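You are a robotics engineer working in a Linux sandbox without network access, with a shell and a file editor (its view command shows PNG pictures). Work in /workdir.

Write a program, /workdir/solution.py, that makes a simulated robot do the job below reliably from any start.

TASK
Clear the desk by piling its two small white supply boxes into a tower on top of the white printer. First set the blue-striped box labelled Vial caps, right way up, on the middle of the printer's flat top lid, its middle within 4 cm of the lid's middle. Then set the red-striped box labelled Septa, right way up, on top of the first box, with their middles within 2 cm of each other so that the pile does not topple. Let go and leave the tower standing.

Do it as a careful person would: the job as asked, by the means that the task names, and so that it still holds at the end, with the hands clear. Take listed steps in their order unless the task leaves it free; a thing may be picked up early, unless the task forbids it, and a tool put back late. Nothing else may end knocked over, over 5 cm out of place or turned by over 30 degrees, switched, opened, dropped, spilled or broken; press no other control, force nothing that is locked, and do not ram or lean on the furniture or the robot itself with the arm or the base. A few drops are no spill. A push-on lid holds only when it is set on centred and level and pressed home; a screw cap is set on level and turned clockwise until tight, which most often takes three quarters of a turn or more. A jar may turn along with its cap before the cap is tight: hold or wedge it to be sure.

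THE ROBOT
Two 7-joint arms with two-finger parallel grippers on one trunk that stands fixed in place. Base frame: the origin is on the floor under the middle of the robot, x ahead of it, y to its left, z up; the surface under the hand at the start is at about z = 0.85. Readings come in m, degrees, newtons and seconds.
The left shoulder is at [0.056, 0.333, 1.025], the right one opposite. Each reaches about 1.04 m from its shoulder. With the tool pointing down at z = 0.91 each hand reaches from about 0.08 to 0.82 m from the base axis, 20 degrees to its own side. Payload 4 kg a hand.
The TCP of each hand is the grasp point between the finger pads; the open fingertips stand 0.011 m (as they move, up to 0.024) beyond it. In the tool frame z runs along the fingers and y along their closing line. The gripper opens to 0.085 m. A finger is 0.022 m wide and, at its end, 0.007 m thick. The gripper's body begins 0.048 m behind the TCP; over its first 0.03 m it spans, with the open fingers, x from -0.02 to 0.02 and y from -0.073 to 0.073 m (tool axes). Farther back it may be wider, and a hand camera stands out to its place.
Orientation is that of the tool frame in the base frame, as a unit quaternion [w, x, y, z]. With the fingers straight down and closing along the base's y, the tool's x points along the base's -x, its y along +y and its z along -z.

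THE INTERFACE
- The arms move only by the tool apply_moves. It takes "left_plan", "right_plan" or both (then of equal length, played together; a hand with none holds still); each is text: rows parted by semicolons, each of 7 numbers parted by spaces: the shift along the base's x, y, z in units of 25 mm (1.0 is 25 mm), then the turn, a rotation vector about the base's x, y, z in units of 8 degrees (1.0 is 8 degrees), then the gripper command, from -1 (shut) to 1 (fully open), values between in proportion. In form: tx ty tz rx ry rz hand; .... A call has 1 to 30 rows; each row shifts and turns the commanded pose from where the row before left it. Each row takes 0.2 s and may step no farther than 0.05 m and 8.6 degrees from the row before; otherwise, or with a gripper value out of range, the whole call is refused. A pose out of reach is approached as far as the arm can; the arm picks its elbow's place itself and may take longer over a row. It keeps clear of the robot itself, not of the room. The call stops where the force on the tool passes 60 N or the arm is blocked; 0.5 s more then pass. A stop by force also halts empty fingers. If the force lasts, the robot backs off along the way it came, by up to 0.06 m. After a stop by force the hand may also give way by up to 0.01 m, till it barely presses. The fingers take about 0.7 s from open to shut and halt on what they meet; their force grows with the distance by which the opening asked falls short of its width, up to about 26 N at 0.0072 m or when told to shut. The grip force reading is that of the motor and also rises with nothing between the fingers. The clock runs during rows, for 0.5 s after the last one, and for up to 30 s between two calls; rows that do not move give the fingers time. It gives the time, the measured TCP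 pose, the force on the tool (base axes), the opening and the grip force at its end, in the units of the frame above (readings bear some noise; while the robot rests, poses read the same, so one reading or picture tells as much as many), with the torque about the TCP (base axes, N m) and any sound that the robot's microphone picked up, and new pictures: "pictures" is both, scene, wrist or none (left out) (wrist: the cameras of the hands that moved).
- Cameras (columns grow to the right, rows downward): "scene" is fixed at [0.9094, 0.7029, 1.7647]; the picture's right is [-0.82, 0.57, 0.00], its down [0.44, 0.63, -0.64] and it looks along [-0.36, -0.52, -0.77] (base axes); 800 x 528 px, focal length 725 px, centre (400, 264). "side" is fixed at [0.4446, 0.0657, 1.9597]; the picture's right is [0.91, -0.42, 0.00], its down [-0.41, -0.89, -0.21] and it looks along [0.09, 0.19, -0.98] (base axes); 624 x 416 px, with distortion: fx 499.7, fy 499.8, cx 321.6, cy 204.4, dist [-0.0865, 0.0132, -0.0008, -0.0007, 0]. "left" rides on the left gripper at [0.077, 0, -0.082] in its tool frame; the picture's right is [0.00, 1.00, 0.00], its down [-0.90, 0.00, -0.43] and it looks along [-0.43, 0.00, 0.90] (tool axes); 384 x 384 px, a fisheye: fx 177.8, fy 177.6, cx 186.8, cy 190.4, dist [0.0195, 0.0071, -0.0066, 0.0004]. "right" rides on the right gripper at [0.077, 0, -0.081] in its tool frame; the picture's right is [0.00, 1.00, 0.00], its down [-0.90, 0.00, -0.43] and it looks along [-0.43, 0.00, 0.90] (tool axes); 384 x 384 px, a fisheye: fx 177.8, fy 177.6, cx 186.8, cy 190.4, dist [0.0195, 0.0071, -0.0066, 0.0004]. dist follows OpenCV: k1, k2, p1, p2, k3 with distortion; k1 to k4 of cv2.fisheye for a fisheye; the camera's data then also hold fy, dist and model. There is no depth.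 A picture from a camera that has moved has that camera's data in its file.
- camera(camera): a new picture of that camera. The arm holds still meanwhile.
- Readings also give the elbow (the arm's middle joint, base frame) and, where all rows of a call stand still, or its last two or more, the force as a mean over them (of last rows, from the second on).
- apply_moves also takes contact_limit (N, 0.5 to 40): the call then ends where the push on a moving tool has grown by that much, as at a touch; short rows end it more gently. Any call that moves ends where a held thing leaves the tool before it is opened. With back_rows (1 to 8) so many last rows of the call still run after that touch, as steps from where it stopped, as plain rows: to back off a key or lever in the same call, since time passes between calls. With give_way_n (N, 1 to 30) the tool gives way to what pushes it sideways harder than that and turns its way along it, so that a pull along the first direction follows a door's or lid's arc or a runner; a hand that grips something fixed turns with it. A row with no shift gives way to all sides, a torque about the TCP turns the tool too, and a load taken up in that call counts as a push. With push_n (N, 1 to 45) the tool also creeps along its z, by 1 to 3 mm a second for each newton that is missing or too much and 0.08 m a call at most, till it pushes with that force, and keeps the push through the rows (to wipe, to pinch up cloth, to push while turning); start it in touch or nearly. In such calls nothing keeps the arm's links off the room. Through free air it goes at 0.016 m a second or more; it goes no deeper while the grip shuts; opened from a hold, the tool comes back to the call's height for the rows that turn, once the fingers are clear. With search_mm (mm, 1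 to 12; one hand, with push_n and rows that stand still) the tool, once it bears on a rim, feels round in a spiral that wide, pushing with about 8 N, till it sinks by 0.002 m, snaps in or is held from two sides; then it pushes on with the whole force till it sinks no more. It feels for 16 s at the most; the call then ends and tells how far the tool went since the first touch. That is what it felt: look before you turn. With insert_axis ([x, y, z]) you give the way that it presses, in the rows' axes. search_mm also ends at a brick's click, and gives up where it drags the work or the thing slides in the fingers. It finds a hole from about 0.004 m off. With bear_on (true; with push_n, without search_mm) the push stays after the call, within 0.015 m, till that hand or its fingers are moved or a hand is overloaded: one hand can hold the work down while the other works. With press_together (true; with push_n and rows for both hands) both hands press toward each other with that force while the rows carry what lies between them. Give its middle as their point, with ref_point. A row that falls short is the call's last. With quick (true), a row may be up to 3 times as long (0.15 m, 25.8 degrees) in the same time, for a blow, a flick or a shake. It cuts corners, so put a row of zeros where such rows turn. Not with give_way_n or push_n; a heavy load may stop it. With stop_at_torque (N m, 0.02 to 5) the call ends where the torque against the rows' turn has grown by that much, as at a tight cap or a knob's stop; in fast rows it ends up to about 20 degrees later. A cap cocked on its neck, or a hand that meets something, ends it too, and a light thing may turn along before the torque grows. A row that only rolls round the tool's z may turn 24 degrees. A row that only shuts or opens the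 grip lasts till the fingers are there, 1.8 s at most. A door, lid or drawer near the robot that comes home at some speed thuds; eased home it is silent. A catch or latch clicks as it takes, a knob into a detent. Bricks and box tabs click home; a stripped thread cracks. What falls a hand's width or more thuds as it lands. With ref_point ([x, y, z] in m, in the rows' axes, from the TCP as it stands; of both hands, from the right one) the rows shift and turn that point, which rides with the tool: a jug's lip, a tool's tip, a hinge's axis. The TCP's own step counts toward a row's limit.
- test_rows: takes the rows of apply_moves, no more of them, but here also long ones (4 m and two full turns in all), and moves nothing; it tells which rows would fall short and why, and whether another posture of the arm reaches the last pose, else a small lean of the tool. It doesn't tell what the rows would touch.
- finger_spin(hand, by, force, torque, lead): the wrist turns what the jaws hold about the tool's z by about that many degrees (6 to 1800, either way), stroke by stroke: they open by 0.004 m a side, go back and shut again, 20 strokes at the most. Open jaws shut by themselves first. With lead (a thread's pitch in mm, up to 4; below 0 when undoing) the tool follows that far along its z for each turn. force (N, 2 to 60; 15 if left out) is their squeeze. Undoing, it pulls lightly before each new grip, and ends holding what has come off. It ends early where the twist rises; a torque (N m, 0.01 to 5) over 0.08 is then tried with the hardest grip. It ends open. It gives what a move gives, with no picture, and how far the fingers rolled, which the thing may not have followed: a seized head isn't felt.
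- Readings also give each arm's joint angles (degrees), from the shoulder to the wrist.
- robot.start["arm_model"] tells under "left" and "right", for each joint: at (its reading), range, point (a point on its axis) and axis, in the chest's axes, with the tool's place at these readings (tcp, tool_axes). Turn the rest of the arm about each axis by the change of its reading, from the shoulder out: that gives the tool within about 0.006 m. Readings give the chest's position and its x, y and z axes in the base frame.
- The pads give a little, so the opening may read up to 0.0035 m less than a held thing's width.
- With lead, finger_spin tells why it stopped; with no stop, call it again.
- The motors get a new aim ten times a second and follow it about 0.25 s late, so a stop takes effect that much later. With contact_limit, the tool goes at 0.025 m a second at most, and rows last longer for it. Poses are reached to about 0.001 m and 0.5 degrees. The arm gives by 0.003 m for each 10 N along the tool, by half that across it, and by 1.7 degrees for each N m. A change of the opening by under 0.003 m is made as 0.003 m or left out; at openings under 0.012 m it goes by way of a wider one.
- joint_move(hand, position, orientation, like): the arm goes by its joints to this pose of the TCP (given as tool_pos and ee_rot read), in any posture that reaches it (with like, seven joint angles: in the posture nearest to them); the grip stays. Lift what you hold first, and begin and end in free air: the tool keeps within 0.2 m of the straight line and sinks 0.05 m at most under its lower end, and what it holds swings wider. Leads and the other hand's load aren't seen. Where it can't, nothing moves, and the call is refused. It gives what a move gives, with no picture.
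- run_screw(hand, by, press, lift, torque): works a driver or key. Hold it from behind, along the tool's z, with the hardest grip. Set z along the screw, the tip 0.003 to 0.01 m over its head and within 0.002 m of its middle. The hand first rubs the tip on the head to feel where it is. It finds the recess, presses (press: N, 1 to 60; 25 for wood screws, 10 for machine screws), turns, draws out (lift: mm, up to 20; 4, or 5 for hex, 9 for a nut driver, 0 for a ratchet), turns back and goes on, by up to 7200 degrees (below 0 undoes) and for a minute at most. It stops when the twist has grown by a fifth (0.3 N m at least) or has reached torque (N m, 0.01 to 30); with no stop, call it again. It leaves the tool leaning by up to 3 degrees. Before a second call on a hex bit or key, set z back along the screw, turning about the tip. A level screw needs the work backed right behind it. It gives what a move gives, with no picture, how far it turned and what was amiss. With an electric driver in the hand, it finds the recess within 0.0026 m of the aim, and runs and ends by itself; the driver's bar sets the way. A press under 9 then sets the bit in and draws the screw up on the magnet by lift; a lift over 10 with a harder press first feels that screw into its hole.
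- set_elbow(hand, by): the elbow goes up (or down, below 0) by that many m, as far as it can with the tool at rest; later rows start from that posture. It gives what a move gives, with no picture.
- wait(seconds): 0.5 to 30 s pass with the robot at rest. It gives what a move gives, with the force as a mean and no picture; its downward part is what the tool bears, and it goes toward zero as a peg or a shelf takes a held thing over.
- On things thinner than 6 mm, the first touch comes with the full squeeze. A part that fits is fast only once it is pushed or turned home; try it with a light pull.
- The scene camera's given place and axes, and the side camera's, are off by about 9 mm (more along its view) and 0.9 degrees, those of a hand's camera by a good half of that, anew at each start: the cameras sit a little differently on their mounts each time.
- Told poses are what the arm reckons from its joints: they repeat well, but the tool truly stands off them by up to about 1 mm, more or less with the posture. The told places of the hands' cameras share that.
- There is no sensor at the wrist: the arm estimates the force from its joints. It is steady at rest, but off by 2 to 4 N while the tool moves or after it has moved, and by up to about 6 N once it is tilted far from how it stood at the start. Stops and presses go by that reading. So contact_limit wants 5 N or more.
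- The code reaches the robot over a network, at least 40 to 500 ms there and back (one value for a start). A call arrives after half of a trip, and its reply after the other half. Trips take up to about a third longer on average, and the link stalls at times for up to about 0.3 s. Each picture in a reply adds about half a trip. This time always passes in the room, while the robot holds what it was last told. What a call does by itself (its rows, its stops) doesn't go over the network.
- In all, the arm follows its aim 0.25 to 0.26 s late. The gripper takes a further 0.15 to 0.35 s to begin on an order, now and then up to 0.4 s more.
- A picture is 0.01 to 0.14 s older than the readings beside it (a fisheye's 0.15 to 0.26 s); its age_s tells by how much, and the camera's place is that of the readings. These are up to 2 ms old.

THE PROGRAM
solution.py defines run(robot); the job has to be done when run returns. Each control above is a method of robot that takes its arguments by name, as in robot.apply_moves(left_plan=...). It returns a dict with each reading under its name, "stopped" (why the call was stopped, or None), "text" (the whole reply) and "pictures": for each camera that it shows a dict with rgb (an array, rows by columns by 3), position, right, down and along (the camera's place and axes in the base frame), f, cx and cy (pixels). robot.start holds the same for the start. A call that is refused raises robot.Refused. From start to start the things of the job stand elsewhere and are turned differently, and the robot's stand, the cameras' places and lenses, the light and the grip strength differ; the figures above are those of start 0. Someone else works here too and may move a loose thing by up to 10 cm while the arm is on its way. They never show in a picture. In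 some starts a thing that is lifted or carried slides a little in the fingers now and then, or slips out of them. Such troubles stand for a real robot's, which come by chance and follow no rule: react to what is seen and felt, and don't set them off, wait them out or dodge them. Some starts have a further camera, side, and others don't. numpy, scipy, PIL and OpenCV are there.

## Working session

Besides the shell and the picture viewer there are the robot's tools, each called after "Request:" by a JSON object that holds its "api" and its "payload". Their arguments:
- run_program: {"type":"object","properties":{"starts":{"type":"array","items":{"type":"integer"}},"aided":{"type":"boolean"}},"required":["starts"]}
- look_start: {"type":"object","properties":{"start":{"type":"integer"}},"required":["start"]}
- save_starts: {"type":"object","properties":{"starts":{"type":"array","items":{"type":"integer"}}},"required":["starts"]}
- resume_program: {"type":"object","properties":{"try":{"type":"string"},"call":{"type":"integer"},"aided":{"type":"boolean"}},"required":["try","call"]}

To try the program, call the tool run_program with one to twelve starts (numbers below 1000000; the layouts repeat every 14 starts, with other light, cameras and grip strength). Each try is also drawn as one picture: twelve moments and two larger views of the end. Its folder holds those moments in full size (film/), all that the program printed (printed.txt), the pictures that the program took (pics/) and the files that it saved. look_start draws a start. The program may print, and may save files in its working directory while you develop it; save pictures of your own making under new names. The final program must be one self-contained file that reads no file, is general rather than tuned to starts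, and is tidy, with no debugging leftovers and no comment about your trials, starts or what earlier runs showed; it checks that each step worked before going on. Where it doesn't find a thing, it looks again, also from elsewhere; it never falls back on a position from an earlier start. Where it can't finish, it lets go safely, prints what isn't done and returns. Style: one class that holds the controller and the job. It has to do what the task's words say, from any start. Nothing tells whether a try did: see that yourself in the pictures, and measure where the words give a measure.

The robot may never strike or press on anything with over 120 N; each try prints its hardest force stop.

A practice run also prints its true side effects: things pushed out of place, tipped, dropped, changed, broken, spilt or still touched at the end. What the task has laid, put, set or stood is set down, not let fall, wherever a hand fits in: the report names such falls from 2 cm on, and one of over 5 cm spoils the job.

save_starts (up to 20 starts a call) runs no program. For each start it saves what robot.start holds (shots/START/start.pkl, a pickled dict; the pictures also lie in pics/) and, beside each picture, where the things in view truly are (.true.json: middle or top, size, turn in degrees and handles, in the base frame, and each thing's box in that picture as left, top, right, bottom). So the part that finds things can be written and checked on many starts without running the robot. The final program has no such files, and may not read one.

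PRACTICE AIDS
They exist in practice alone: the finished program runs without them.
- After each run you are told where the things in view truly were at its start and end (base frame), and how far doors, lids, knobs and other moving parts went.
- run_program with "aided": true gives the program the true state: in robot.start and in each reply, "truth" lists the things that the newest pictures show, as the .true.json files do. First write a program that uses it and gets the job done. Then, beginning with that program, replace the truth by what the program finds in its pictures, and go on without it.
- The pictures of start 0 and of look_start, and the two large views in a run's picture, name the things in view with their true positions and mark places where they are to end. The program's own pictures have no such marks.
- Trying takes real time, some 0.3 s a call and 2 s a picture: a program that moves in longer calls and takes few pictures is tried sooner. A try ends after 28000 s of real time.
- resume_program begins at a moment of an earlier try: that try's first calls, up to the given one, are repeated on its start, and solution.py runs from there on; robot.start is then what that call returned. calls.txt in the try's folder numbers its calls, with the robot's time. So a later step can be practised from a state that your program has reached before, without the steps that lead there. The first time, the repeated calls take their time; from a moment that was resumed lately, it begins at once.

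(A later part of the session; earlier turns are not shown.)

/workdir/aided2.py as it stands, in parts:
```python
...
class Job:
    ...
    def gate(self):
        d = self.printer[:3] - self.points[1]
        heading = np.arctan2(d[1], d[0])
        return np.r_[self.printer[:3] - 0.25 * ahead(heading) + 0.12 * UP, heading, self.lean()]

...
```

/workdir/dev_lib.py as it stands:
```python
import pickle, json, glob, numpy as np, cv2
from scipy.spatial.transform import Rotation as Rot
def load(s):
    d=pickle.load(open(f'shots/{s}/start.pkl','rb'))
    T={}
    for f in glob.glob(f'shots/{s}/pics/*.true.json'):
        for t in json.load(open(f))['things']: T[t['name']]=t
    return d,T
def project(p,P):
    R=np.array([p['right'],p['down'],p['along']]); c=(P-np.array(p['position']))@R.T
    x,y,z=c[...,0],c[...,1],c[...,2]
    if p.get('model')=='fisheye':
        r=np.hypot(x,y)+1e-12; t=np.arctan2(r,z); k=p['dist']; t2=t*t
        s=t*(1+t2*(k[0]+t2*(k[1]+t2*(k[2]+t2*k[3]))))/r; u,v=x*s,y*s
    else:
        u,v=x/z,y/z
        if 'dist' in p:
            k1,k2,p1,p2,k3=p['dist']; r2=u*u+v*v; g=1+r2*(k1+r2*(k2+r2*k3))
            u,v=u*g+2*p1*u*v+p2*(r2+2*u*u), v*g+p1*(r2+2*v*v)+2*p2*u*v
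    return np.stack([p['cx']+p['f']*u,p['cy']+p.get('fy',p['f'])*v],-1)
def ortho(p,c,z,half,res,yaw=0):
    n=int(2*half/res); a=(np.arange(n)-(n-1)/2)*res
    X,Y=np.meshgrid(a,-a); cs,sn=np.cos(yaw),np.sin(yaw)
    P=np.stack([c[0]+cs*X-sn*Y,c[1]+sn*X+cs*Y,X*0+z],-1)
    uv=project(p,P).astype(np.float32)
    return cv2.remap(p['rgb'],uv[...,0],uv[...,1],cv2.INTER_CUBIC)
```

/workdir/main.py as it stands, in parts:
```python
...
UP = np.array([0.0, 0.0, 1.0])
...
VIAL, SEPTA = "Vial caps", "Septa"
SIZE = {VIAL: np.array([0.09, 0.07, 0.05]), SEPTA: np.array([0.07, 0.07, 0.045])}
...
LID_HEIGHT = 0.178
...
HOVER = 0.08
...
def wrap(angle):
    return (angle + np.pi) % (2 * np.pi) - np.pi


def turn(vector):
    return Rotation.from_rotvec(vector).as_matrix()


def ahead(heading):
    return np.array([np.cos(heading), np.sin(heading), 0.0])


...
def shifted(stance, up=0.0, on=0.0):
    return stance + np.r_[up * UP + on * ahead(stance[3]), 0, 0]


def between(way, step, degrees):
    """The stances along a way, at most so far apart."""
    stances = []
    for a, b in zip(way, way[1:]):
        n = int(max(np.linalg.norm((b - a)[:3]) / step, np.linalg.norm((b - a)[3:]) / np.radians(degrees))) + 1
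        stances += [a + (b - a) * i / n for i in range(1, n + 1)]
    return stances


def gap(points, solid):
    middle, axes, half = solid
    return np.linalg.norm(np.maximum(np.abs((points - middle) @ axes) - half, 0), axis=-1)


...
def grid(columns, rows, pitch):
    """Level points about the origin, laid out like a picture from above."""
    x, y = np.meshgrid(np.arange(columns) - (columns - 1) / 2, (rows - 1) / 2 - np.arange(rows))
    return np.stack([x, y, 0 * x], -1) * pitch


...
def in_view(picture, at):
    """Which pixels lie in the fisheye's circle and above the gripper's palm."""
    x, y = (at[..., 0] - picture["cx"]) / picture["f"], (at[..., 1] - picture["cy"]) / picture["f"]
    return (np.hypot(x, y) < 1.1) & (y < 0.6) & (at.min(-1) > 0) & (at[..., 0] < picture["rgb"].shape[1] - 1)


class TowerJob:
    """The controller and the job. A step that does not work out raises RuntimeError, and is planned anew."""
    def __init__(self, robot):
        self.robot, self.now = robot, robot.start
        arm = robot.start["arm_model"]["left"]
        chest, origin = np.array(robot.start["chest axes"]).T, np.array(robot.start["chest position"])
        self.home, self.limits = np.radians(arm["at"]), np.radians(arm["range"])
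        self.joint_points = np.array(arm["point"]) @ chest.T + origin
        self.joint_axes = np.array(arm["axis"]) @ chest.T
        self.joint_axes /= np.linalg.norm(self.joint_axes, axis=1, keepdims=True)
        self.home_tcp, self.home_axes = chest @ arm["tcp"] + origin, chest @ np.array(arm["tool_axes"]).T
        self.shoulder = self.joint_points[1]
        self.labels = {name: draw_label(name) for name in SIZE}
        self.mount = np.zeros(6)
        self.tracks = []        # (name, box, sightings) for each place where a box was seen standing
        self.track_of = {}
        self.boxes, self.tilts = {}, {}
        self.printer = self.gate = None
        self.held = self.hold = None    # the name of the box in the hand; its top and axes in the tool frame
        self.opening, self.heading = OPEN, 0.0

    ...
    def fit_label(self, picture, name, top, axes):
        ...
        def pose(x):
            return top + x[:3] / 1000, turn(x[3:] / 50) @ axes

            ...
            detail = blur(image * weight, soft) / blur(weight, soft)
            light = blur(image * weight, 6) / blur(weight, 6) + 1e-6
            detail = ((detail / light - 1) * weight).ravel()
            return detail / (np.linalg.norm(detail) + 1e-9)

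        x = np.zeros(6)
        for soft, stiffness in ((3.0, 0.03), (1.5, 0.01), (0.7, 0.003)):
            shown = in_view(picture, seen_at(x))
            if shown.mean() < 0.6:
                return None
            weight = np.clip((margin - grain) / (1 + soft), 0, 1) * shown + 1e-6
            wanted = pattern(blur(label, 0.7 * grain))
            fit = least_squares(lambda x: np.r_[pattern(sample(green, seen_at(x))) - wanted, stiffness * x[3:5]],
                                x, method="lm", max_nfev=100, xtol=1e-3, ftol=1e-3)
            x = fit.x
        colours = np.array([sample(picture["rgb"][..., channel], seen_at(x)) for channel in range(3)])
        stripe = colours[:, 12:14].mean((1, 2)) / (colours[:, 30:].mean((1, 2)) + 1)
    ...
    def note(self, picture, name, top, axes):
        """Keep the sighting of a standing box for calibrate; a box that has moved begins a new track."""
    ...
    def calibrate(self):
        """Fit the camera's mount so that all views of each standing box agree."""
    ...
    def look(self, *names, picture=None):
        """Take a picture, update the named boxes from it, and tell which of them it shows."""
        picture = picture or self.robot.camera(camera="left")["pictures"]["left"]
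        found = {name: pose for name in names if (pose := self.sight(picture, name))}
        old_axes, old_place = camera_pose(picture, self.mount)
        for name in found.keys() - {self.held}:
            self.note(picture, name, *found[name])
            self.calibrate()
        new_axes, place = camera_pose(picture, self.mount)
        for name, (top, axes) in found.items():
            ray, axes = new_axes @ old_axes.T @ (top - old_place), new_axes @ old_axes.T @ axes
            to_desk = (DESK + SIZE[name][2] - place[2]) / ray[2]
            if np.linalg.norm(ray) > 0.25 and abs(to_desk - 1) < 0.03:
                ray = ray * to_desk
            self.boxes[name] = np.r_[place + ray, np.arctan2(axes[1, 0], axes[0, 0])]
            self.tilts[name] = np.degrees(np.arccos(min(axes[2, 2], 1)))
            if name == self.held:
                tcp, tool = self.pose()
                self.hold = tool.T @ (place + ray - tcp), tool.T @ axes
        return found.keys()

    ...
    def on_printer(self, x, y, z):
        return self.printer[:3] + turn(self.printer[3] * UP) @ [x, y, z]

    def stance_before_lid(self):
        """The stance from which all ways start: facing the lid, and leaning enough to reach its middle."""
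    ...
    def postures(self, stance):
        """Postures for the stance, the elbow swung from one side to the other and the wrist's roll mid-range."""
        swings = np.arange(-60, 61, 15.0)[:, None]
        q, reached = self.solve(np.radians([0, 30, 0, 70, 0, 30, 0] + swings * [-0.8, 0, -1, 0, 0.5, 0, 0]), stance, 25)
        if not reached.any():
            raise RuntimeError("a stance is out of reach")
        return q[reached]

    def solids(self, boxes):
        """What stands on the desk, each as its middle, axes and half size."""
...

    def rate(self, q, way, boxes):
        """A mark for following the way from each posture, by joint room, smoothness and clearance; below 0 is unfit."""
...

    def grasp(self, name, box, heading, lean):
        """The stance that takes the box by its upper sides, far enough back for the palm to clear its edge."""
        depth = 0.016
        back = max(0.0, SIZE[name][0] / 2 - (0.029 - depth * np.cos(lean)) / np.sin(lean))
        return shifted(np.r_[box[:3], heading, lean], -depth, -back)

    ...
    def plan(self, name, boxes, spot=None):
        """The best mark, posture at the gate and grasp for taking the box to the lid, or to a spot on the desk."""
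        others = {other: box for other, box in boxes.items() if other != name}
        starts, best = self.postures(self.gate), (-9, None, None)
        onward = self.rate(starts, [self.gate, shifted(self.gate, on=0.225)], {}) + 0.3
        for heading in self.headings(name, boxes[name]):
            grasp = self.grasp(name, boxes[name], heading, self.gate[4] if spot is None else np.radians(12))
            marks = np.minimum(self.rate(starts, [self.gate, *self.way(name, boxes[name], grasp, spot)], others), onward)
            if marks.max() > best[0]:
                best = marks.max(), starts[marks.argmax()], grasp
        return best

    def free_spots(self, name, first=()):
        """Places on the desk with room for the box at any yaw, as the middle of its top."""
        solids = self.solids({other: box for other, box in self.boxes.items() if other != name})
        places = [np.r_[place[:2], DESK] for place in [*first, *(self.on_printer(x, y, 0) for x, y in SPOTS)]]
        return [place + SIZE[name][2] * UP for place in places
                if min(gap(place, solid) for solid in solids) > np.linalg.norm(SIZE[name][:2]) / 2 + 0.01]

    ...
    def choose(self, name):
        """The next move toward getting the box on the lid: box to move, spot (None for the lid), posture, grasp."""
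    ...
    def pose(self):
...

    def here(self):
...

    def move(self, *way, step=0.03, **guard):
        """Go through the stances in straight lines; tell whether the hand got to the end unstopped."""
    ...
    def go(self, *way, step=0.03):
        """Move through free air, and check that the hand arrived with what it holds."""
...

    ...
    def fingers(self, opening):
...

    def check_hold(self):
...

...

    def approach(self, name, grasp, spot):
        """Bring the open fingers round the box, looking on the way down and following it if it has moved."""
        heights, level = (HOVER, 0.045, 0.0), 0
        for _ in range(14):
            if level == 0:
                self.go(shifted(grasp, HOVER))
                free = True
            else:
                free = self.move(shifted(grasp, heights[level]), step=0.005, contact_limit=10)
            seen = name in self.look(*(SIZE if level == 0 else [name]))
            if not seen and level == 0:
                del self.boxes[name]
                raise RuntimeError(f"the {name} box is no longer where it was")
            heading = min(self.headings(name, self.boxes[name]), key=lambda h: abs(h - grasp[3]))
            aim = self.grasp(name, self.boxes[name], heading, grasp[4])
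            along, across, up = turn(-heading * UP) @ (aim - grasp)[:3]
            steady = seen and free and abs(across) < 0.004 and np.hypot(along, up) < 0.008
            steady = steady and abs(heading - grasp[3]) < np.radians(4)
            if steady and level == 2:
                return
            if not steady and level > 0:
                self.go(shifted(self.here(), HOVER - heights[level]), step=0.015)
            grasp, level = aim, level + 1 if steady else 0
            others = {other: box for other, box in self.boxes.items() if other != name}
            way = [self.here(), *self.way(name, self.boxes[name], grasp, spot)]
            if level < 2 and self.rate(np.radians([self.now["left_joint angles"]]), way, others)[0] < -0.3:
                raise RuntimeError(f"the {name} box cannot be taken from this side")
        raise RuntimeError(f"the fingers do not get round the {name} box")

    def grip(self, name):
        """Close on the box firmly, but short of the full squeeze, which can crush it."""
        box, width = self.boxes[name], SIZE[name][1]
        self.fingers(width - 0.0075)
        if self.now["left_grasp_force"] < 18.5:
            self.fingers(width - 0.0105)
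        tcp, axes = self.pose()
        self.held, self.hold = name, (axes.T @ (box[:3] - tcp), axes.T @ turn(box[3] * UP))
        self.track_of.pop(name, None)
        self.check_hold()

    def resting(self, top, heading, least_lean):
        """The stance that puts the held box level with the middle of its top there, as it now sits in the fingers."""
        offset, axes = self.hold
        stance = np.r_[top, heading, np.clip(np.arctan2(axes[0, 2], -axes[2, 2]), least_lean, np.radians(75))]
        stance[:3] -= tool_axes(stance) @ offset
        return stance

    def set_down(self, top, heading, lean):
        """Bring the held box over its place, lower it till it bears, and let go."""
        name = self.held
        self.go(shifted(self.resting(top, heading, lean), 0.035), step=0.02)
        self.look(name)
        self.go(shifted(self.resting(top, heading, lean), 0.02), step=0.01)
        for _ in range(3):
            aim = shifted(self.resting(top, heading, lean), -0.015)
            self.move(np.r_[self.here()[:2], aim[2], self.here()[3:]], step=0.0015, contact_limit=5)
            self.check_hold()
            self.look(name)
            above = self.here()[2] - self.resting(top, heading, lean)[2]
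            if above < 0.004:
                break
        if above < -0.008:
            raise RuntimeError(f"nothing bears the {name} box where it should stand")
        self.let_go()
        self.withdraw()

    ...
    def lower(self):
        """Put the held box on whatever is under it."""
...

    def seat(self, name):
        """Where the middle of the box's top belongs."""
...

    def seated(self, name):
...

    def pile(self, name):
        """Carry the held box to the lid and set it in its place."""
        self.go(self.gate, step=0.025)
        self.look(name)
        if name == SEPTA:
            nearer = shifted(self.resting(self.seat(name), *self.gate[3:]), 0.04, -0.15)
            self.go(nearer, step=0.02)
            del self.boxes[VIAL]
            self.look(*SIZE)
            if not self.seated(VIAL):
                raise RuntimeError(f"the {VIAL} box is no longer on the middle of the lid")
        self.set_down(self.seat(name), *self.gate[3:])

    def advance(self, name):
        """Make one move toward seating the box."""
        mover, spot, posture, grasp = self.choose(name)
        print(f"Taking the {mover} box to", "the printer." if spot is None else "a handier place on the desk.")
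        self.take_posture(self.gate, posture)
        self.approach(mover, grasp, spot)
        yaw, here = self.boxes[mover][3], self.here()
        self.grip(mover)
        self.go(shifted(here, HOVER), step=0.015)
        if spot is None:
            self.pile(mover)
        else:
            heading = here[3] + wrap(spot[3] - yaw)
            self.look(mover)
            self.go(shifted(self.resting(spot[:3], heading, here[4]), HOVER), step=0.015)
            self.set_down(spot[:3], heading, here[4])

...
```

View /workdir/view/a.png

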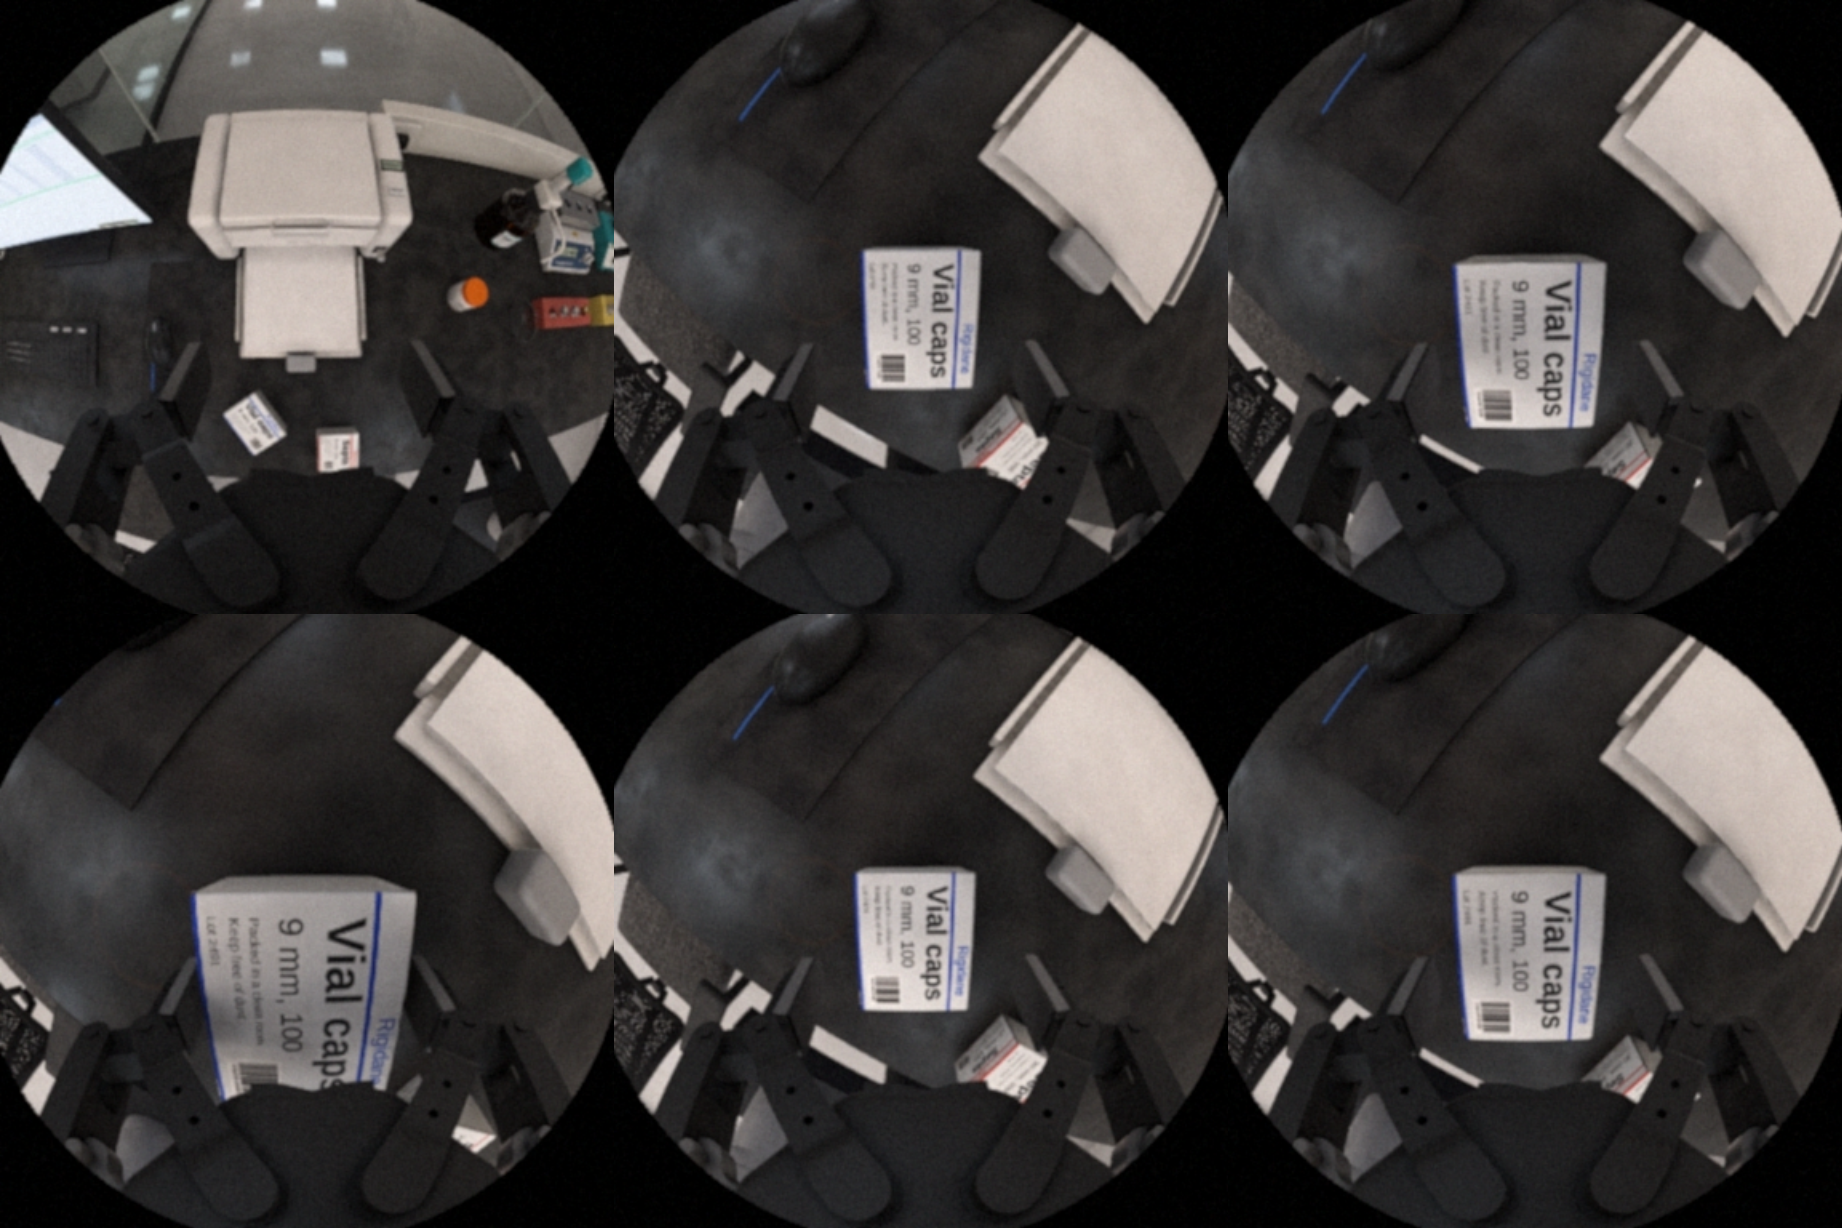

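```bash
cd /workdir && for s in 4 9 11 13; do echo == $s; grep -v '^$' runs/008_start$s/printed.txt | grep -B1 -A1 "^Setback" | cut -c1-170; done; sed -n 14,26p runs/008_start11/calls.txt | cut -c1-200; grep -h "Vial\*" runs/008_start*/printed.txt | grep stopped | cut -c1-170
```

```text
== 4
  t=37 at [0.538 0.368 0.884] [79. 51.] w=0.0851 f=0.1 | Vial [0.542 0.389 0.901] -101 t1 
Setback: the Vial caps box is no longer in the fingers.
  t=48 at [0.582 0.344 1.014] [56. 51.] w=0.0851 f=0.0 | Vial [0.568 0.374 0.9  ] -110 t0 | Sept - 
== 9
  t=35 at [0.442 0.345 0.882] [94. 45.] w=0.0851 f=0.0 | Vial [0.44  0.365 0.899] -86 t0 
Setback: the Vial caps box is no longer in the fingers.
  t=43 at [0.441 0.346 1.041] [94. 45.] w=0.0851 f=0.1 | Vial [0.44 0.36 0.9 ] -88 t0 | Sept - 
== 11
  t=32 at [0.429 0.314 0.878] [97. 36.] w=0.0853 f=0.1 | Vial [0.427 0.332 0.893] -83 t1 
Setback: the Vial caps box is no longer in the fingers.
  t=39 at [0.464 0.308 0.995] [77. 36.] w=0.0853 f=0.0 | Vial [0.45  0.335 0.894] -88 t1 | Sept - 
--
  t=57 at [0.45  0.318 0.877] [92. 36.] w=0.0853 f=0.0 | Vial [0.45  0.335 0.894] -88 t0 
Setback: the Vial caps box is no longer in the fingers.
  t=64 at [0.449 0.318 1.036] [91. 36.] w=0.0853 f=0.0 | Vial [0.449 0.338 0.896] -87 t1 | Sept - 
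== 13
  t=31 at [0.365 0.455 0.883] [-119.   36.] w=0.0853 f=0.0 | Vial [0.357 0.44  0.9  ] 61 t0 
Setback: the Vial caps box is no longer in the fingers.
  t=38 at [0.423 0.416 1.007] [-91.  36.] w=0.0853 f=0.0 | Vial [0.396 0.413 0.9  ] 77 t0 | Sept [0.419 0.186 0.895] -9 t0 
--
  t=53 at [0.401 0.429 0.884] [-103.   36.] w=0.0853 f=0.0 | Vial [0.396 0.413 0.9  ] 77 t1 
Setback: the Vial caps box is no longer in the fingers.
  t=60 at [0.473 0.377 1.029] [-68.  36.] w=0.0848 f=0.0 | Vial [0.456 0.379 0.9  ] 97 t1 | Sept [0.42  0.187 0.895] -9 t0 
14 32.5 s camera
15 34.0 s apply_moves
16 35.9 s apply_moves
17 37.2 s apply_moves
18 38.7 s apply_moves
19 38.8 s camera
20 44.5 s apply_moves
21 46.0 s joint_move
22 50.0 s apply_moves
23 50.2 s camera
24 53.7 s apply_moves
25 53.9 s camera
26 56.8 s apply_moves
  t=72 at [0.879 0.261 1.063] [-5. 44.] w=0.0689 f=20.7 | Vial* [0.899 0.261 1.078] -5 t1 stopped in row 19 
  t=102 at [0.829 0.264 1.061] [-6. 36.] w=0.0683 f=27.5 | Vial* [0.849 0.26  1.071] 175 t2 stopped in row 24 
  t=51 at [0.88  0.314 1.062] [-2. 44.] w=0.0689 f=21.2 | Vial* [0.901 0.313 1.076] -2 t0 stopped in row 20 
  t=94 at [0.829 0.262 1.062] [-5. 36.] w=0.0685 f=21.7 | Vial* [0.847 0.26  1.076] -5 t1 stopped in row 17 
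  t=55 at [0.782 0.361 1.062] [ 2. 35.] w=0.0689 f=20.6 | Vial* [0.799 0.362 1.077] -178 t3 stopped in row 17 
  t=65 at [0.826 0.266 1.066] [-5. 46.] w=0.0688 f=20.1 | Vial* [0.848 0.263 1.074] -5 t1 stopped in row 21 
  t=90 at [0.923 0.262 1.067] [-4. 58.] w=0.0683 f=28.1 | Vial* [0.947 0.26  1.075] 176 t1 stopped in row 21 
  t=50 at [0.926 0.314 1.064] [-1. 54.] w=0.0684 f=22.7 | Vial* [0.948 0.312 1.076] 178 t1 stopped in row 18 
  t=76 at [0.438 0.46  0.885] [109.  12.] w=0.0685 f=22.1 | Vial* [0.438 0.46  0.898] 109 t3 stopped in row 17 
  t=117 at [0.871 0.267 1.068] [-5. 53.] w=0.0685 f=22.5 | Vial* [0.895 0.264 1.075] -5 t0 stopped in row 19 
  t=82 at [0.878 0.262 1.065] [-5. 47.] w=0.068 f=24.3 | Vial* [0.899 0.261 1.077] 175 t2 stopped in row 20 
```

```bash
cd /workdir && cat > dev_replay.py <<'E'
import pickle,glob,time,sys,types,json,cv2,importlib
import numpy as np
import main as S
np.set_printoptions(suppress=True,linewidth=200,precision=1)
def pic(f):
    p=json.load(open(f.replace('.png','.json'))); p={k:np.array(v) if isinstance(v,list) else v for k,v in p.items()}
    p['rgb']=cv2.imread(f)[:,:,::-1].copy(); return p
def job():
    return S.TowerJob(types.SimpleNamespace(start=pickle.load(open('shots/0/start.pkl','rb'))))
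if __name__=='__main__':
  for run in sys.argv[2:]:
    J=job(); fs=sorted(glob.glob(run+'/pics/*_left.png')); fs=fs[:2]+fs[4:int(sys.argv[1])]
    print(run)
    for f in fs:
        p=pic(f); seen=J.look(*S.SIZE,picture=p)
        print('  ',f[-12:-9],J.mount*1000,*['| %s %s t%.0f'%(n[:4],J.boxes[n][:3]*1000,J.tilts[n]) for n in seen],[len(t[2]) for t in J.tracks])
E
cat runs/008_start11/pics/004_left.json | tr -d ' \n'; echo; python dev_replay.py 7 runs/008_start11 runs/008_start3; grep -v '^$' runs/008_start11/printed.txt | head -8 | cut -c1-170
```

```text
{"position":[0.4123,0.37,1.2429],"right":[-0.0022,-1.0,0.0007],"down":[-0.9613,0.0023,0.2755],"along":[-0.2755,-0.0,-0.9613],"f":177.8,"cx":186.8,"cy":190.4,"fy":177.6,"dist":[0.0195,0.0071,-0.0066,0.0004],"model":"fisheye","age_s":0.19}
runs/008_start11
   000 [ 0.   0.7 -3.4 -3.  -1.  -0.5] | Vial [421.5 329.  900. ] t0 | Sept [430.8 211.8 895. ] t3 [1, 1]
   004 [ 0.7  3.2  0.  -6.1  1.4  0.3] | Vial [425.1 330.6 900. ] t1 | Sept [434.1 214.9 895. ] t1 [2, 2]
   013 [ -2.7   0.3  -0.  -12.4   9.    0.9] | Vial [426.3 331.3 899.3] t0 [3, 2]
   015 [ -2.7   0.5   0.4 -11.7   8.9   1.2] | Vial [425.9 331.4 899.7] t1 [4, 2]
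   018 [ -2.6   0.9   0.7 -10.4   8.5   2. ] | Vial [425.8 331.4 899.2] t1 [5, 2]
runs/008_start3
   000 [ 0.  -0.7  3.2  1.2  2.1  1. ] | Vial [358.8 430.  900. ] t5 | Sept [433.1 183.5 895. ] t0 [1, 1]
   004 [-0.1 -0.7  3.9  3.1  5.3  2.3] | Vial [358.5 430.7 900. ] t1 | Sept [432.6 183.7 895. ] t1 [2, 2]
   014 [-0.  -2.4  7.6  1.6  6.7 -5. ] | Vial [358.2 430.3 897.7] t1 | Sept [431.9 189.6 895. ] t1 [3, 3]
   016 [ 0.  -2.3  7.7  1.8  6.6 -4.6] | Vial [358.3 430.3 898.1] t0 [4, 3]
   019 [-0.  -2.3  7.8  1.7  6.6 -4.4] | Vial [358.4 430.3 898.3] t0 [5, 3]
  t=0 at [0.269 0.373 1.239] [-180.    0.] w=0.0853 f=0.1 | Vial [0.422 0.329 0.9  ] -82 t0 | Sept [0.431 0.212 0.895] 139 t3 
  t=13 at [0.35 0.37 1.15] [-0. 10.] w=0.0853 f=0.0 | Vial [0.424 0.331 0.9  ] -83 t1 | Sept [0.433 0.215 0.895] 139 t1 
  plan Vial caps None 1.37 [0.427 0.313 0.884 1.695 0.628]
Taking the Vial caps box to the printer.
  t=25 at [0.425 0.313 0.965] [97. 36.] w=0.0853 f=0.0 | Vial [0.427 0.332 0.894] -83 t0 | Sept - 
  t=29 at [0.43  0.314 0.923] [97. 36.] w=0.0853 f=0.0 | Vial [0.427 0.332 0.894] -83 t0 
  t=32 at [0.429 0.314 0.878] [97. 36.] w=0.0853 f=0.1 | Vial [0.427 0.332 0.893] -83 t1 
Setback: the Vial caps box is no longer in the fingers.
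```

```bash
cd /workdir && python - <<'E'
s=open('main.py').read()
def rep(a,b):
    global s
    assert s.count(a)==1,(s.count(a),a)
    s=s.replace(a,b)
rep('''        for name in found.keys() - {self.held}:
            self.note(picture, name, *found[name])
            self.calibrate()
''','''        for name, pose in found.items():
            if name != self.held:
                self.note(picture, name, *pose)
        self.calibrate()
''')
rep("(y < 0.6)","(y < 0.52)")
rep("shown.mean() < 0.6:","shown.mean() < 0.5:")
rep("np.radians(12))","np.radians(18))")
open('main.py','w').write(s)
E
python dev_replay.py 7 runs/008_start{2,3,4,5,6,7,9,10,11,12,13} | grep -v "^   00"
```

```text
runs/008_start2
   013 [  2.7  -0.8 -10.8   3.6   0.3  -2.6] | Vial [299.  590.2 900.1] t1 | Sept [323.4 283.5 895. ] t1 [3, 3]
   015 [ 3.  -2.4 -9.9 -0.2 -0.1 -2.7] | Vial [338.4 520.  900. ] t1 | Sept [326.1 282.2 895. ] t1 [3, 4, 1]
   019 [ 3.3 -2.7 -9.9 -1.  -0.6 -2.9] | Vial [337.8 519.8 900. ] t2 | Sept [324.9 283.2 895. ] t1 [3, 5, 2]
runs/008_start3
   014 [ 1.2 -2.6  6.6 -0.3  1.7 -2. ] | Vial [358.6 430.6 898.8] t1 | Sept [432.8 186.1 895. ] t1 [3, 3]
   016 [ 1.  -2.5  6.6 -0.2  2.1 -1.7] | Vial [358.5 430.7 899.2] t0 [4, 3]
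   019 [ 0.8 -2.6  6.6 -0.4  2.9 -2.3] | Vial [358.5 430.7 899.6] t0 [5, 3]
runs/008_start4
   013 [ 1.1  0.5 -3.3  1.5  0.5 -1.3] | Vial [542.4 389.1 900.5] t0 [3, 2]
   016 [ 0.7  0.3 -3.2  1.2  1.6 -1.5] | Vial [542.4 389.2 900.6] t0 [4, 2]
   018 [ 0.5  0.5 -3.   1.6  2.  -1.3] | Vial [542.3 389.2 900.5] t1 [5, 2]
runs/008_start5
   012 [-2.6  5.2 -4.5 -4.6  4.5  6.5] | Vial [483.  343.4 900.3] t1 [3, 2]
   015 [-2.6  4.7 -4.5 -5.8  4.6  6.3] | Vial [482.5 343.4 899.8] t0 [4, 2]
   017 [-2.6  4.3 -4.6 -7.   4.8  5.6] | Vial [482.6 343.4 899.7] t0 [5, 2]
runs/008_start6
   013 [ 3.7 -4.4  1.4 -5.1  5.3 -1.5] | Vial [481.6 461.9 898.5] t1 | Sept [475.4 277.4 895. ] t1 [3, 3]
   015 [ 4.  -4.6  1.5 -5.6  4.7 -1.6] | Vial [481.5 461.9 898.9] t0 | Sept [475.3 277.4 894.9] t0 [4, 4]
   018 [ 3.8 -4.8  1.3 -6.1  5.2 -1.9] | Vial [481.5 461.8 899. ] t1 | Sept [475.4 276.9 894.5] t1 [5, 5]
runs/008_start7
   013 [ 0.8  4.4 -8.2 -6.3  0.1 -0.9] | Vial [440.1 460.4 899.9] t1 | Sept [383.8 177.2 895. ] t0 [3, 3]
   015 [ 0.8  4.3 -8.2 -6.4  0.1 -1.1] | Vial [410.4 522.8 900.1] t1 [3, 3, 1]
   019 [ 0.6  3.8 -8.4 -7.7  1.4 -5.5] | Vial [409.5 522.6 899.4] t0 [3, 3, 2]
runs/008_start9
   013 [ 2.2 -4.3 -5.3 -4.   5.4  2.6] | Vial [440.  365.1 899.5] t1 [3, 2]
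   015 [ 1.8 -5.  -5.2 -5.7  6.4  1.9] | Vial [440.  365.1 899.5] t1 [4, 2]
   018 [ 1.3 -5.3 -4.9 -6.   8.1 -1. ] | Vial [440.3 365.7 899.5] t0 [5, 2]
runs/008_start10
   013 [ 0.7 -2.8 -0.4  4.  -4.2 -1.2] | Vial [400.  505.3 899.9] t1 [3, 2]
   015 [ 0.8 -2.8 -0.6  3.9 -4.5 -0.8] | Vial [427.3 600.5 899.2] t0 [3, 2, 1]
   019 [ 0.6 -2.6 -0.1  4.6 -4.1 -1.5] | Vial [426.8 599.2 900. ] t2 [3, 2, 2]
runs/008_start11
   013 [ -2.7   0.7  -0.6 -11.    8.8   2.7] | Vial [426.2 331.  899.8] t0 [3, 2]
   015 [ -2.7   0.8   0.1 -10.5   9.    3.2] | Vial [425.8 331.1 900. ] t1 [4, 2]
   018 [-2.7  1.1  0.4 -9.6  8.6  4.1] | Vial [425.7 331.2 899.6] t1 [5, 2]
runs/008_start12
   013 [ 0.2 -2.7 -1.8 -0.1 -6.  -0.5] | Vial [428.4 465.8 899.2] t2 | Sept [428.3 282.3 895. ] t1 [3, 3]
   015 [-0.1 -2.7 -1.3  0.  -5.3 -1.3] | Vial [428.1 466.1 899.2] t1 | Sept [428.  280.8 893.9] t0 [4, 4]
   018 [-0.  -3.1 -1.2 -1.  -5.7  0.2] | Vial [428.3 466.  899.3] t1 | Sept [428.1 281.2 894. ] t1 [5, 5]
runs/008_start13
   012 [ 0.1  3.2 -9.5 -1.1  3.8 10.3] | Vial [356.4 439.1 898.1] t0 | Sept [418.7 190.2 895. ] t1 [3, 3]
   015 [ 0.2  3.  -9.2 -1.8  3.7  9.2] | Vial [356.4 438.8 898.4] t0 | Sept [419.6 188.3 895. ] t0 [4, 4]
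   017 [ 0.3  2.8 -9.1 -2.4  3.4  9.8] | Vial [356.5 438.8 898.5] t0 | Sept [419.1 189.7 895. ] t0 [5, 5]
```

```bash
cd /workdir && for s in 4 11 13; do echo $s; awk '{printf "%s:%s ", $2, substr($4,1,3)}' runs/008_start$s/calls.txt | cut -c1-420; echo; done; for r in runs/00[2-5]_start*; do echo $r; grep -h -i -E "gripped|broke" $r/printed.txt | cut -c1-120 | head -4; done
cat > dev_mc.py <<'E'
import pickle,sys,types,time
import numpy as np
import main as S
from dev_lib import load
np.set_printoptions(suppress=True,linewidth=200,precision=3)
rng=np.random.default_rng(int(sys.argv[1]))
def rect(name,b): return (b[:3]-S.SIZE[name][2]/2*S.UP,S.turn(b[3]*S.UP),S.SIZE[name]/2)
def outline(name,b):
    g=S.grid(7,7,1/6).reshape(-1,3)*S.SIZE[name]
    return np.r_[b[:2],S.DESK+0.01]+g@S.turn(b[3]*S.UP).T
for it in range(int(sys.argv[2])):
    s=it%14; d,T=load(s); J=S.TowerJob(types.SimpleNamespace(start=d))
    P=T['printer top']['top']; J.printer=np.array([P[0]-0.007,P[1],0.85,0]); J.gate=J.stance_before_lid()
    for n,k in((S.VIAL,'vial cap box'),(S.SEPTA,'septa box')): J.boxes[n]=np.r_[T[k]['centre'][:2],0.85+S.SIZE[n][2],np.radians(T[k]['yaw'])]
    name=S.VIAL if rng.random()<0.7 else S.SEPTA
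    if name==S.SEPTA: J.boxes[S.VIAL]=np.r_[J.on_printer(0,0,0.228),0]
    mode=rng.choice(['moved','fell'])
    while True:
        b=J.boxes[name].copy()
        if mode=='moved': b[:3]+=rng.uniform(0.05,0.11)*S.ahead(rng.uniform(0,7))
        else:
            b[:2]+=rng.uniform(0,1)*(J.gate[:2]-b[:2])+rng.normal(0,0.02,2); b[3]=rng.uniform(-3.14,3.14)
        o=outline(name,b); rel=o-J.printer[:3]
        if mode=='fell' and rel[:,0].max()<-0.13 and rel[:,0].min()>-0.32 and abs(rel[:,1]).max()<0.13: b[2]+=0.024; mode='tray'; break
        if b[0]>P[0]-0.56 and min(S.gap(o,x).min() for x in J.solids({k:v for k,v in J.boxes.items() if k!=name}))>0.002: break
    J.boxes[name]=b; steps=[]; t0=time.time()
    try:
        for k in range(4):
            mover,spot,q,g=J.choose(name)
            m=J.plan(mover,J.boxes,spot)[0]
            steps.append('%s%s %.2f'%(mover[:1],'' if spot is None else '>%.2f'%np.linalg.norm(spot[:2]-J.boxes[mover][:2]),m))
            if spot is None: break
            J.boxes[mover]=spot
        else: steps.append('LOOP')
    except RuntimeError as e: steps.append('FAIL')
    print(s,name[:1],mode,(b[:2]-J.printer[:2]),round(np.degrees(b[3])),steps,'%.0fs'%(time.time()-t0),flush=True)
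E
(OMP_NUM_THREADS=1 python dev_mc.py 1 140 > mc1.txt &  OMP_NUM_THREADS=1 python dev_mc.py 2 140 > mc2.txt; wait); cat mc1.txt mc2.txt | wc -l; cat mc1.txt mc2.txt | grep -E "FAIL|LOOP| -0\.[0-9]+'| 0\.[01][0-9]'"; grep -h -c "S>" mc?.txt; grep -h -c "V>" mc?.txt
```

```text
4
4.2:app 12.3:joi 12.9:cam 15.7:joi 16.1:cam 19.4:joi 19.9:cam 24.7:joi 28.6:app 29.1:cam 33.6:app 34.1:cam 37.3:app 37.8:cam 39.9:app 41.6:app 43.9:app 45.6:app 47.5:app 48.0:cam 53.8:app 55.2:joi 59.0:app 59.5:cam 63.9:app 64.4:cam 67.7:app 68.2:cam 70.2:app 72.0:app 74.2:app 78.2:app 78.7:cam 82.5:app 83.0:cam 84.8:app 90.1:app 90.5:cam 92.5:app 94.9:app 96.9:app 97.5:cam 103.1:app 108.2:joi 112.2:app 112.7:cam 117

11
3.8:app 12.7:joi 12.9:cam 15.2:joi 15.4:cam 17.6:joi 17.8:cam 21.0:joi 25.3:app 25.5:cam 29.4:app 29.6:cam 32.3:app 32.5:cam 34.0:app 35.9:app 37.2:app 38.7:app 38.8:cam 44.5:app 46.0:joi 50.0:app 50.2:cam 53.7:app 53.9:cam 56.8:app 57.0:cam 58.8:app 60.6:app 62.1:app 63.9:app 64.1:cam 70.3:app 71.9:joi 76.0:app 76.2:cam 80.1:app 80.3:cam 83.3:app 83.5:cam 85.7:app 87.5:app 91.6:app 91.8:cam 95.1:app 95.3:cam 96.5:ap

13
3.8:app 13.2:joi 13.3:cam 15.6:joi 15.7:cam 17.8:joi 17.9:cam 20.9:joi 25.5:app 25.6:cam 28.2:app 28.3:cam 31.1:app 31.2:cam 33.2:app 35.0:app 36.5:app 37.5:app 37.6:cam 42.2:app 43.8:joi 47.9:app 48.0:cam 50.5:app 50.6:cam 53.2:app 53.3:cam 55.5:app 57.3:app 59.0:app 60.5:app 60.6:cam 64.5:app 66.6:joi 70.9:app 71.0:cam 74.6:app 74.7:cam 77.4:app 77.5:cam 79.8:app 81.5:app 85.8:app 85.9:cam 89.1:app 89.2:cam 90.4:ap

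runs/002_start4
runs/003_start0
gripped vial [0.3699, 0.4592, 0.8846] 0.0683 25.8 [0.7, -1.3, 6.1]
gripped septa [0.4266, 0.2439, 0.879] 0.0689 25.3 [0.4, -1.3, -0.6]
runs/003_start1
gripped vial [0.3985, 0.5429, 0.8858] 0.0664 37.6 [-1.1, 0.0, 2.4]
gripped vial [0.4091, 0.5255, 0.8845] 0.0655 39.4 [-1.8, -0.7, 2.5]
gripped septa [0.428, 0.2525, 0.8795] 0.0635 35.3 [-1.9, -1.4, 0.9]
runs/003_start4
gripped vial [0.5387, 0.3712, 0.8846] 0.0683 29.4 [0.0, 1.9, 3.0]
gripped septa [0.4899, 0.2129, 0.879] 0.0683 29.8 [-1.3, 1.8, 3.0]
runs/004_start0
runs/004_start1
runs/005_start1
runs/005_start4
280
4 V moved [-0.343  0.123] -101 ['V -0.10'] 2s
11 V moved [-0.346  0.091] -83 ['FAIL'] 1s
2
3
11
19
```

```bash
cd /workdir && python - <<'E'
s=open('main.py').read()
def rep(a,b):
    global s
    assert s.count(a)==1,(s.count(a),a)
    s=s.replace(a,b)
def section(a,b,new):
    global s
    i=s.index(a); j=s.index(b); s=s[:i]+new+s[j:]
rep('''def between(way, step, degrees):''','''def along_with(stance, box, moved):
    """The stance that is to the moved box as this one is to the box."""
    spin = wrap(moved[3] - box[3])
    return np.r_[moved[:3] + turn(spin * UP) @ (stance[:3] - box[:3]), stance[3] + spin, stance[4]]


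def between(way, step, degrees):''')
section('    def grasp(self, name','    def free_spots','''    def grasps(self, name, box, lean, depth):
        """The stances that close across the box's width, that far under its top, with the palm clear of its edge."""
        length, width, _ = SIZE[name]
        back = max(0.0, length / 2 - (0.029 - depth * np.cos(lean)) / np.sin(lean))
        step = np.pi / 2 if length == width else np.pi
        return [shifted(np.r_[box[:3], heading, lean], -depth, -back)
                for heading in box[3] % step + step * np.arange(-3, 3) if abs(heading) < np.radians(200)]

    def way(self, box, grasp, spot):
        """From over the box down to it and on to the gate, by way of a spot on the desk if one is given."""
        stops = [grasp] if spot is None else [grasp, along_with(grasp, box, spot)]
        return [shifted(stop, up) for stop in stops for up in (HOVER, 0, HOVER)] + [self.gate]

    def plan(self, name, boxes, spot=None):
        """The best mark, posture at the gate and grasp for taking the box to the lid, or to a spot on the desk."""
        box, others = boxes[name], {other: boxes[other] for other in boxes if other != name}
        starts, best = self.postures(self.gate), (-9, None, None)
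        onward = self.rate(starts, [self.gate, shifted(self.gate, on=0.225)], {}) + 0.3
        for lean, depth in [(self.gate[4], 0.016)] if spot is None else [(0.3, 0.016), (0.2, 0.005)]:
            for grasp in self.grasps(name, box, lean, depth):
                marks = np.minimum(self.rate(starts, [self.gate, *self.way(box, grasp, spot)], others), onward)
                failures = sum(np.all(np.abs(grasp - tried) < [0.01, 0.01, 0.006, 0.2, 0.05]) for tried in self.failed)
                if failures:
                    marks = np.minimum(marks, 0.1 - 0.05 * failures)
                if marks.max() > best[0]:
                    best = marks.max(), starts[marks.argmax()], grasp
            if best[0] > 0.2:
                break
        return best

''')
section('    def approach(self','    def resting(self','''    def approach(self, name, grasp, spot):
        """Bring the open fingers round the box, looking on the way down and following it if it has moved."""
        heights, level, hidden = (HOVER, 0.045, 0.0), 0, 0
        for _ in range(10):
            if level == 0:
                self.go(shifted(grasp, HOVER))
            free = level == 0 or self.move(shifted(grasp, heights[level]), step=0.005, contact_limit=10)
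            box = self.boxes[name]
            seen = name in self.look(*(SIZE if level == 0 else [name]))
            if not seen and level == 0:
                del self.boxes[name]
                raise RuntimeError(f"the {name} box is no longer where it was")
            # A box that stays in its place, yet is twice not made out from close by, is hidden by the hand.
            aim = along_with(grasp, box, self.boxes[name])
            along, across, up = turn(-aim[3] * UP) @ (aim - grasp)[:3]
            in_place = abs(across) < 0.004 and np.hypot(along, up) < 0.008 and abs(aim[3] - grasp[3]) < 0.07
            hidden = (hidden + (not seen)) * in_place
            steady = free and in_place and (seen or hidden > 1)
            if steady and level == 2:
                return
            if not steady and level > 0:
                self.go(np.r_[self.here()[:2], grasp[2] + HOVER, grasp[3:]], step=0.015)
            grasp, level = aim, level + 1 if steady else 0
            way = [self.here(), *self.way(self.boxes[name], grasp, spot)]
            others = {other: self.boxes[other] for other in self.boxes if other != name}
            if level < 2 and self.rate(np.radians([self.now["left_joint angles"]]), way, others)[0] < -0.3:
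                break
        self.failed.append(grasp)
        raise RuntimeError(f"the fingers do not get round the {name} box from this side")

    def grip(self, name):
        """Close on the box firmly, but short of the full squeeze, which may crush it."""
        box, width = self.boxes[name], SIZE[name][1]
        self.fingers(width - 0.0065)
        if self.now["left_grasp_force"] < 15:
            self.fingers(width - 0.0095)
        tcp, axes = self.pose()
        self.held, self.hold = name, (axes.T @ (box[:3] - tcp), axes.T @ turn(box[3] * UP))
        self.track_of.pop(name, None)
        self.check_hold()

''')
rep('''        self.printer = self.gate = None
''','''        self.printer = self.gate = None
        self.failed = []        # grasps that the fingers did not get to
''')
rep('''            self.boxes[name] = np.r_[place + ray, np.arctan2(axes[1, 0], axes[0, 0])]
            self.tilts[name] = np.degrees(np.arccos(min(axes[2, 2], 1)))
''','''            self.tilts[name] = np.degrees(np.arccos(min(axes[2, 2], 1)))
            # The fingers take a box that stands askew below its top, so its place counts from there.
            askew = 0.016 * (UP - axes[:, 2]) * (self.tilts[name] > 8)
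            self.boxes[name] = np.r_[place + ray + askew, np.arctan2(axes[1, 0], axes[0, 0])]
''')
section('    def pile(self','    def advance(self','''    def pile(self, name):
        """Carry the held box to the lid and set it in its place, the second only if the first is still in its own."""
        self.go(self.gate, step=0.025)
        if name == VIAL:
            self.look(VIAL)
        else:
            del self.boxes[VIAL]
            self.look(*SIZE)
            level = np.r_[self.on_printer(0, 0, LID_HEIGHT + SIZE[VIAL][2] + SIZE[SEPTA][2])]
            self.go(shifted(self.resting(level, *self.gate[3:]), 0.04, -0.15), step=0.02)
            self.look(*SIZE)
            if not self.seated(VIAL):
                raise RuntimeError(f"the {VIAL} box is no longer on the middle of the lid")
        self.set_down(self.seat(name), *self.gate[3:])

''')
rep("level = np.r_[self.on_printer(0, 0, LID_HEIGHT + SIZE[VIAL][2] + SIZE[SEPTA][2])]","summit = self.on_printer(0, 0, LID_HEIGHT + SIZE[VIAL][2] + SIZE[SEPTA][2])")
rep("self.resting(level,","self.resting(summit,")
rep("if above < -0.008:","if above < -0.01:")
rep("shifted(self.resting(top, heading, lean), -0.015)","shifted(self.resting(top, heading, lean), -0.017)")
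open('main.py','w').write(s)
E
cat > dev_tail.py <<'E'


_look, _plan, _print = TowerJob.look, TowerJob.plan, print
np.set_printoptions(suppress=True, linewidth=200, precision=3)
_log = open("dev.txt", "w")
def note(*a):
    _print(*a, file=_log, flush=True)
def print(*a):
    note(*a); _print(*a)
def look(self, *names, picture=None):
    seen = _look(self, *names, picture=picture)
    h = self.here()
    note(f"  t={self.now['clock']:.0f} at {h[:3]} {np.degrees(h[3:]).round()} w={self.now['left_width']} f={self.now['left_grasp_force']}",
          *[f"| {n[:4]}{'*' if n == self.held else ''} {self.boxes[n][:3]} {np.degrees(self.boxes[n][3]):.0f} t{self.tilts[n]:.0f}" if n in seen else f"| {n[:4]} -" for n in names], (self.now['stopped'] or '')[:18])
    return seen
def plan(self, name, boxes, spot=None):
    out = _plan(self, name, boxes, spot)
    note("  plan", name, spot, round(float(out[0]), 2), out[2])
    return out
TowerJob.look, TowerJob.plan = look, plan
def run(robot):
    job = TowerJob(robot)
    try:
        job.run()
    finally:
        note("printer", job.printer, "mount", job.mount * 1000)
E
cat main.py dev_tail.py > solution.py
(OMP_NUM_THREADS=1 python dev_mc.py 1 280 > mc1.txt &  OMP_NUM_THREADS=1 python dev_mc.py 2 280 > mc2.txt; wait); cat mc1.txt mc2.txt | wc -l; cat mc1.txt mc2.txt | grep -E "FAIL|LOOP| -0\.[0-9]+'| 0\.[01][0-9]'"
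```

```text
560
4 V moved [-0.339  0.123] -101 ['V>0.11 0.12', 'V 0.88'] 3s
4 V moved [-0.341  0.122] -101 ['V>0.11 0.12', 'V 0.88'] 3s
4 V moved [-0.343  0.123] -101 ['V>0.11 0.12', 'V 0.88'] 3s
11 V moved [-0.346  0.091] -83 ['V>0.10 0.16', 'V 1.51'] 2s
13 V fell [-0.342  0.118] -93 ['V>0.11 0.12', 'V 1.37'] 3s
```

```bash
cd /workdir && cat > dev_fault.py <<'E'


_set_down, _seated, _pile = TowerJob.set_down, TowerJob.seated, TowerJob.pile
faults = {"tray": 1, VIAL: 1, SEPTA: 1, "doubt": 1}
def pile(self, name):
    if faults["tray"]:
        faults["tray"] = 0; print("FAULT onto the tray's edge")
        self.go(self.gate, step=0.025); self.look(name)
        h = self.gate[3] + 0.6
        self.go(shifted(self.resting(self.on_printer(-0.285, 0.125, 0.085), h, self.gate[4]), 0.06))
        self.lower(); return
    _pile(self, name)
def set_down(self, top, heading, lean):
    if top[2] > 1 and faults.get(self.held):
        faults[self.held] = 0; print("FAULT off centre")
        top = top + ([0.01, 0.04, 0] if self.held == VIAL else [-0.012, 0.014, 0])
    _set_down(self, top, heading, lean)
def seated(self, name):
    if self.held == SEPTA and faults["doubt"]:
        faults["doubt"] = 0; print("FAULT doubt"); return False
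    return _seated(self, name)
TowerJob.set_down, TowerJob.seated, TowerJob.pile = set_down, seated, pile
E
cat main.py dev_tail.py dev_fault.py > solution.py
```

```text
(no output)
```

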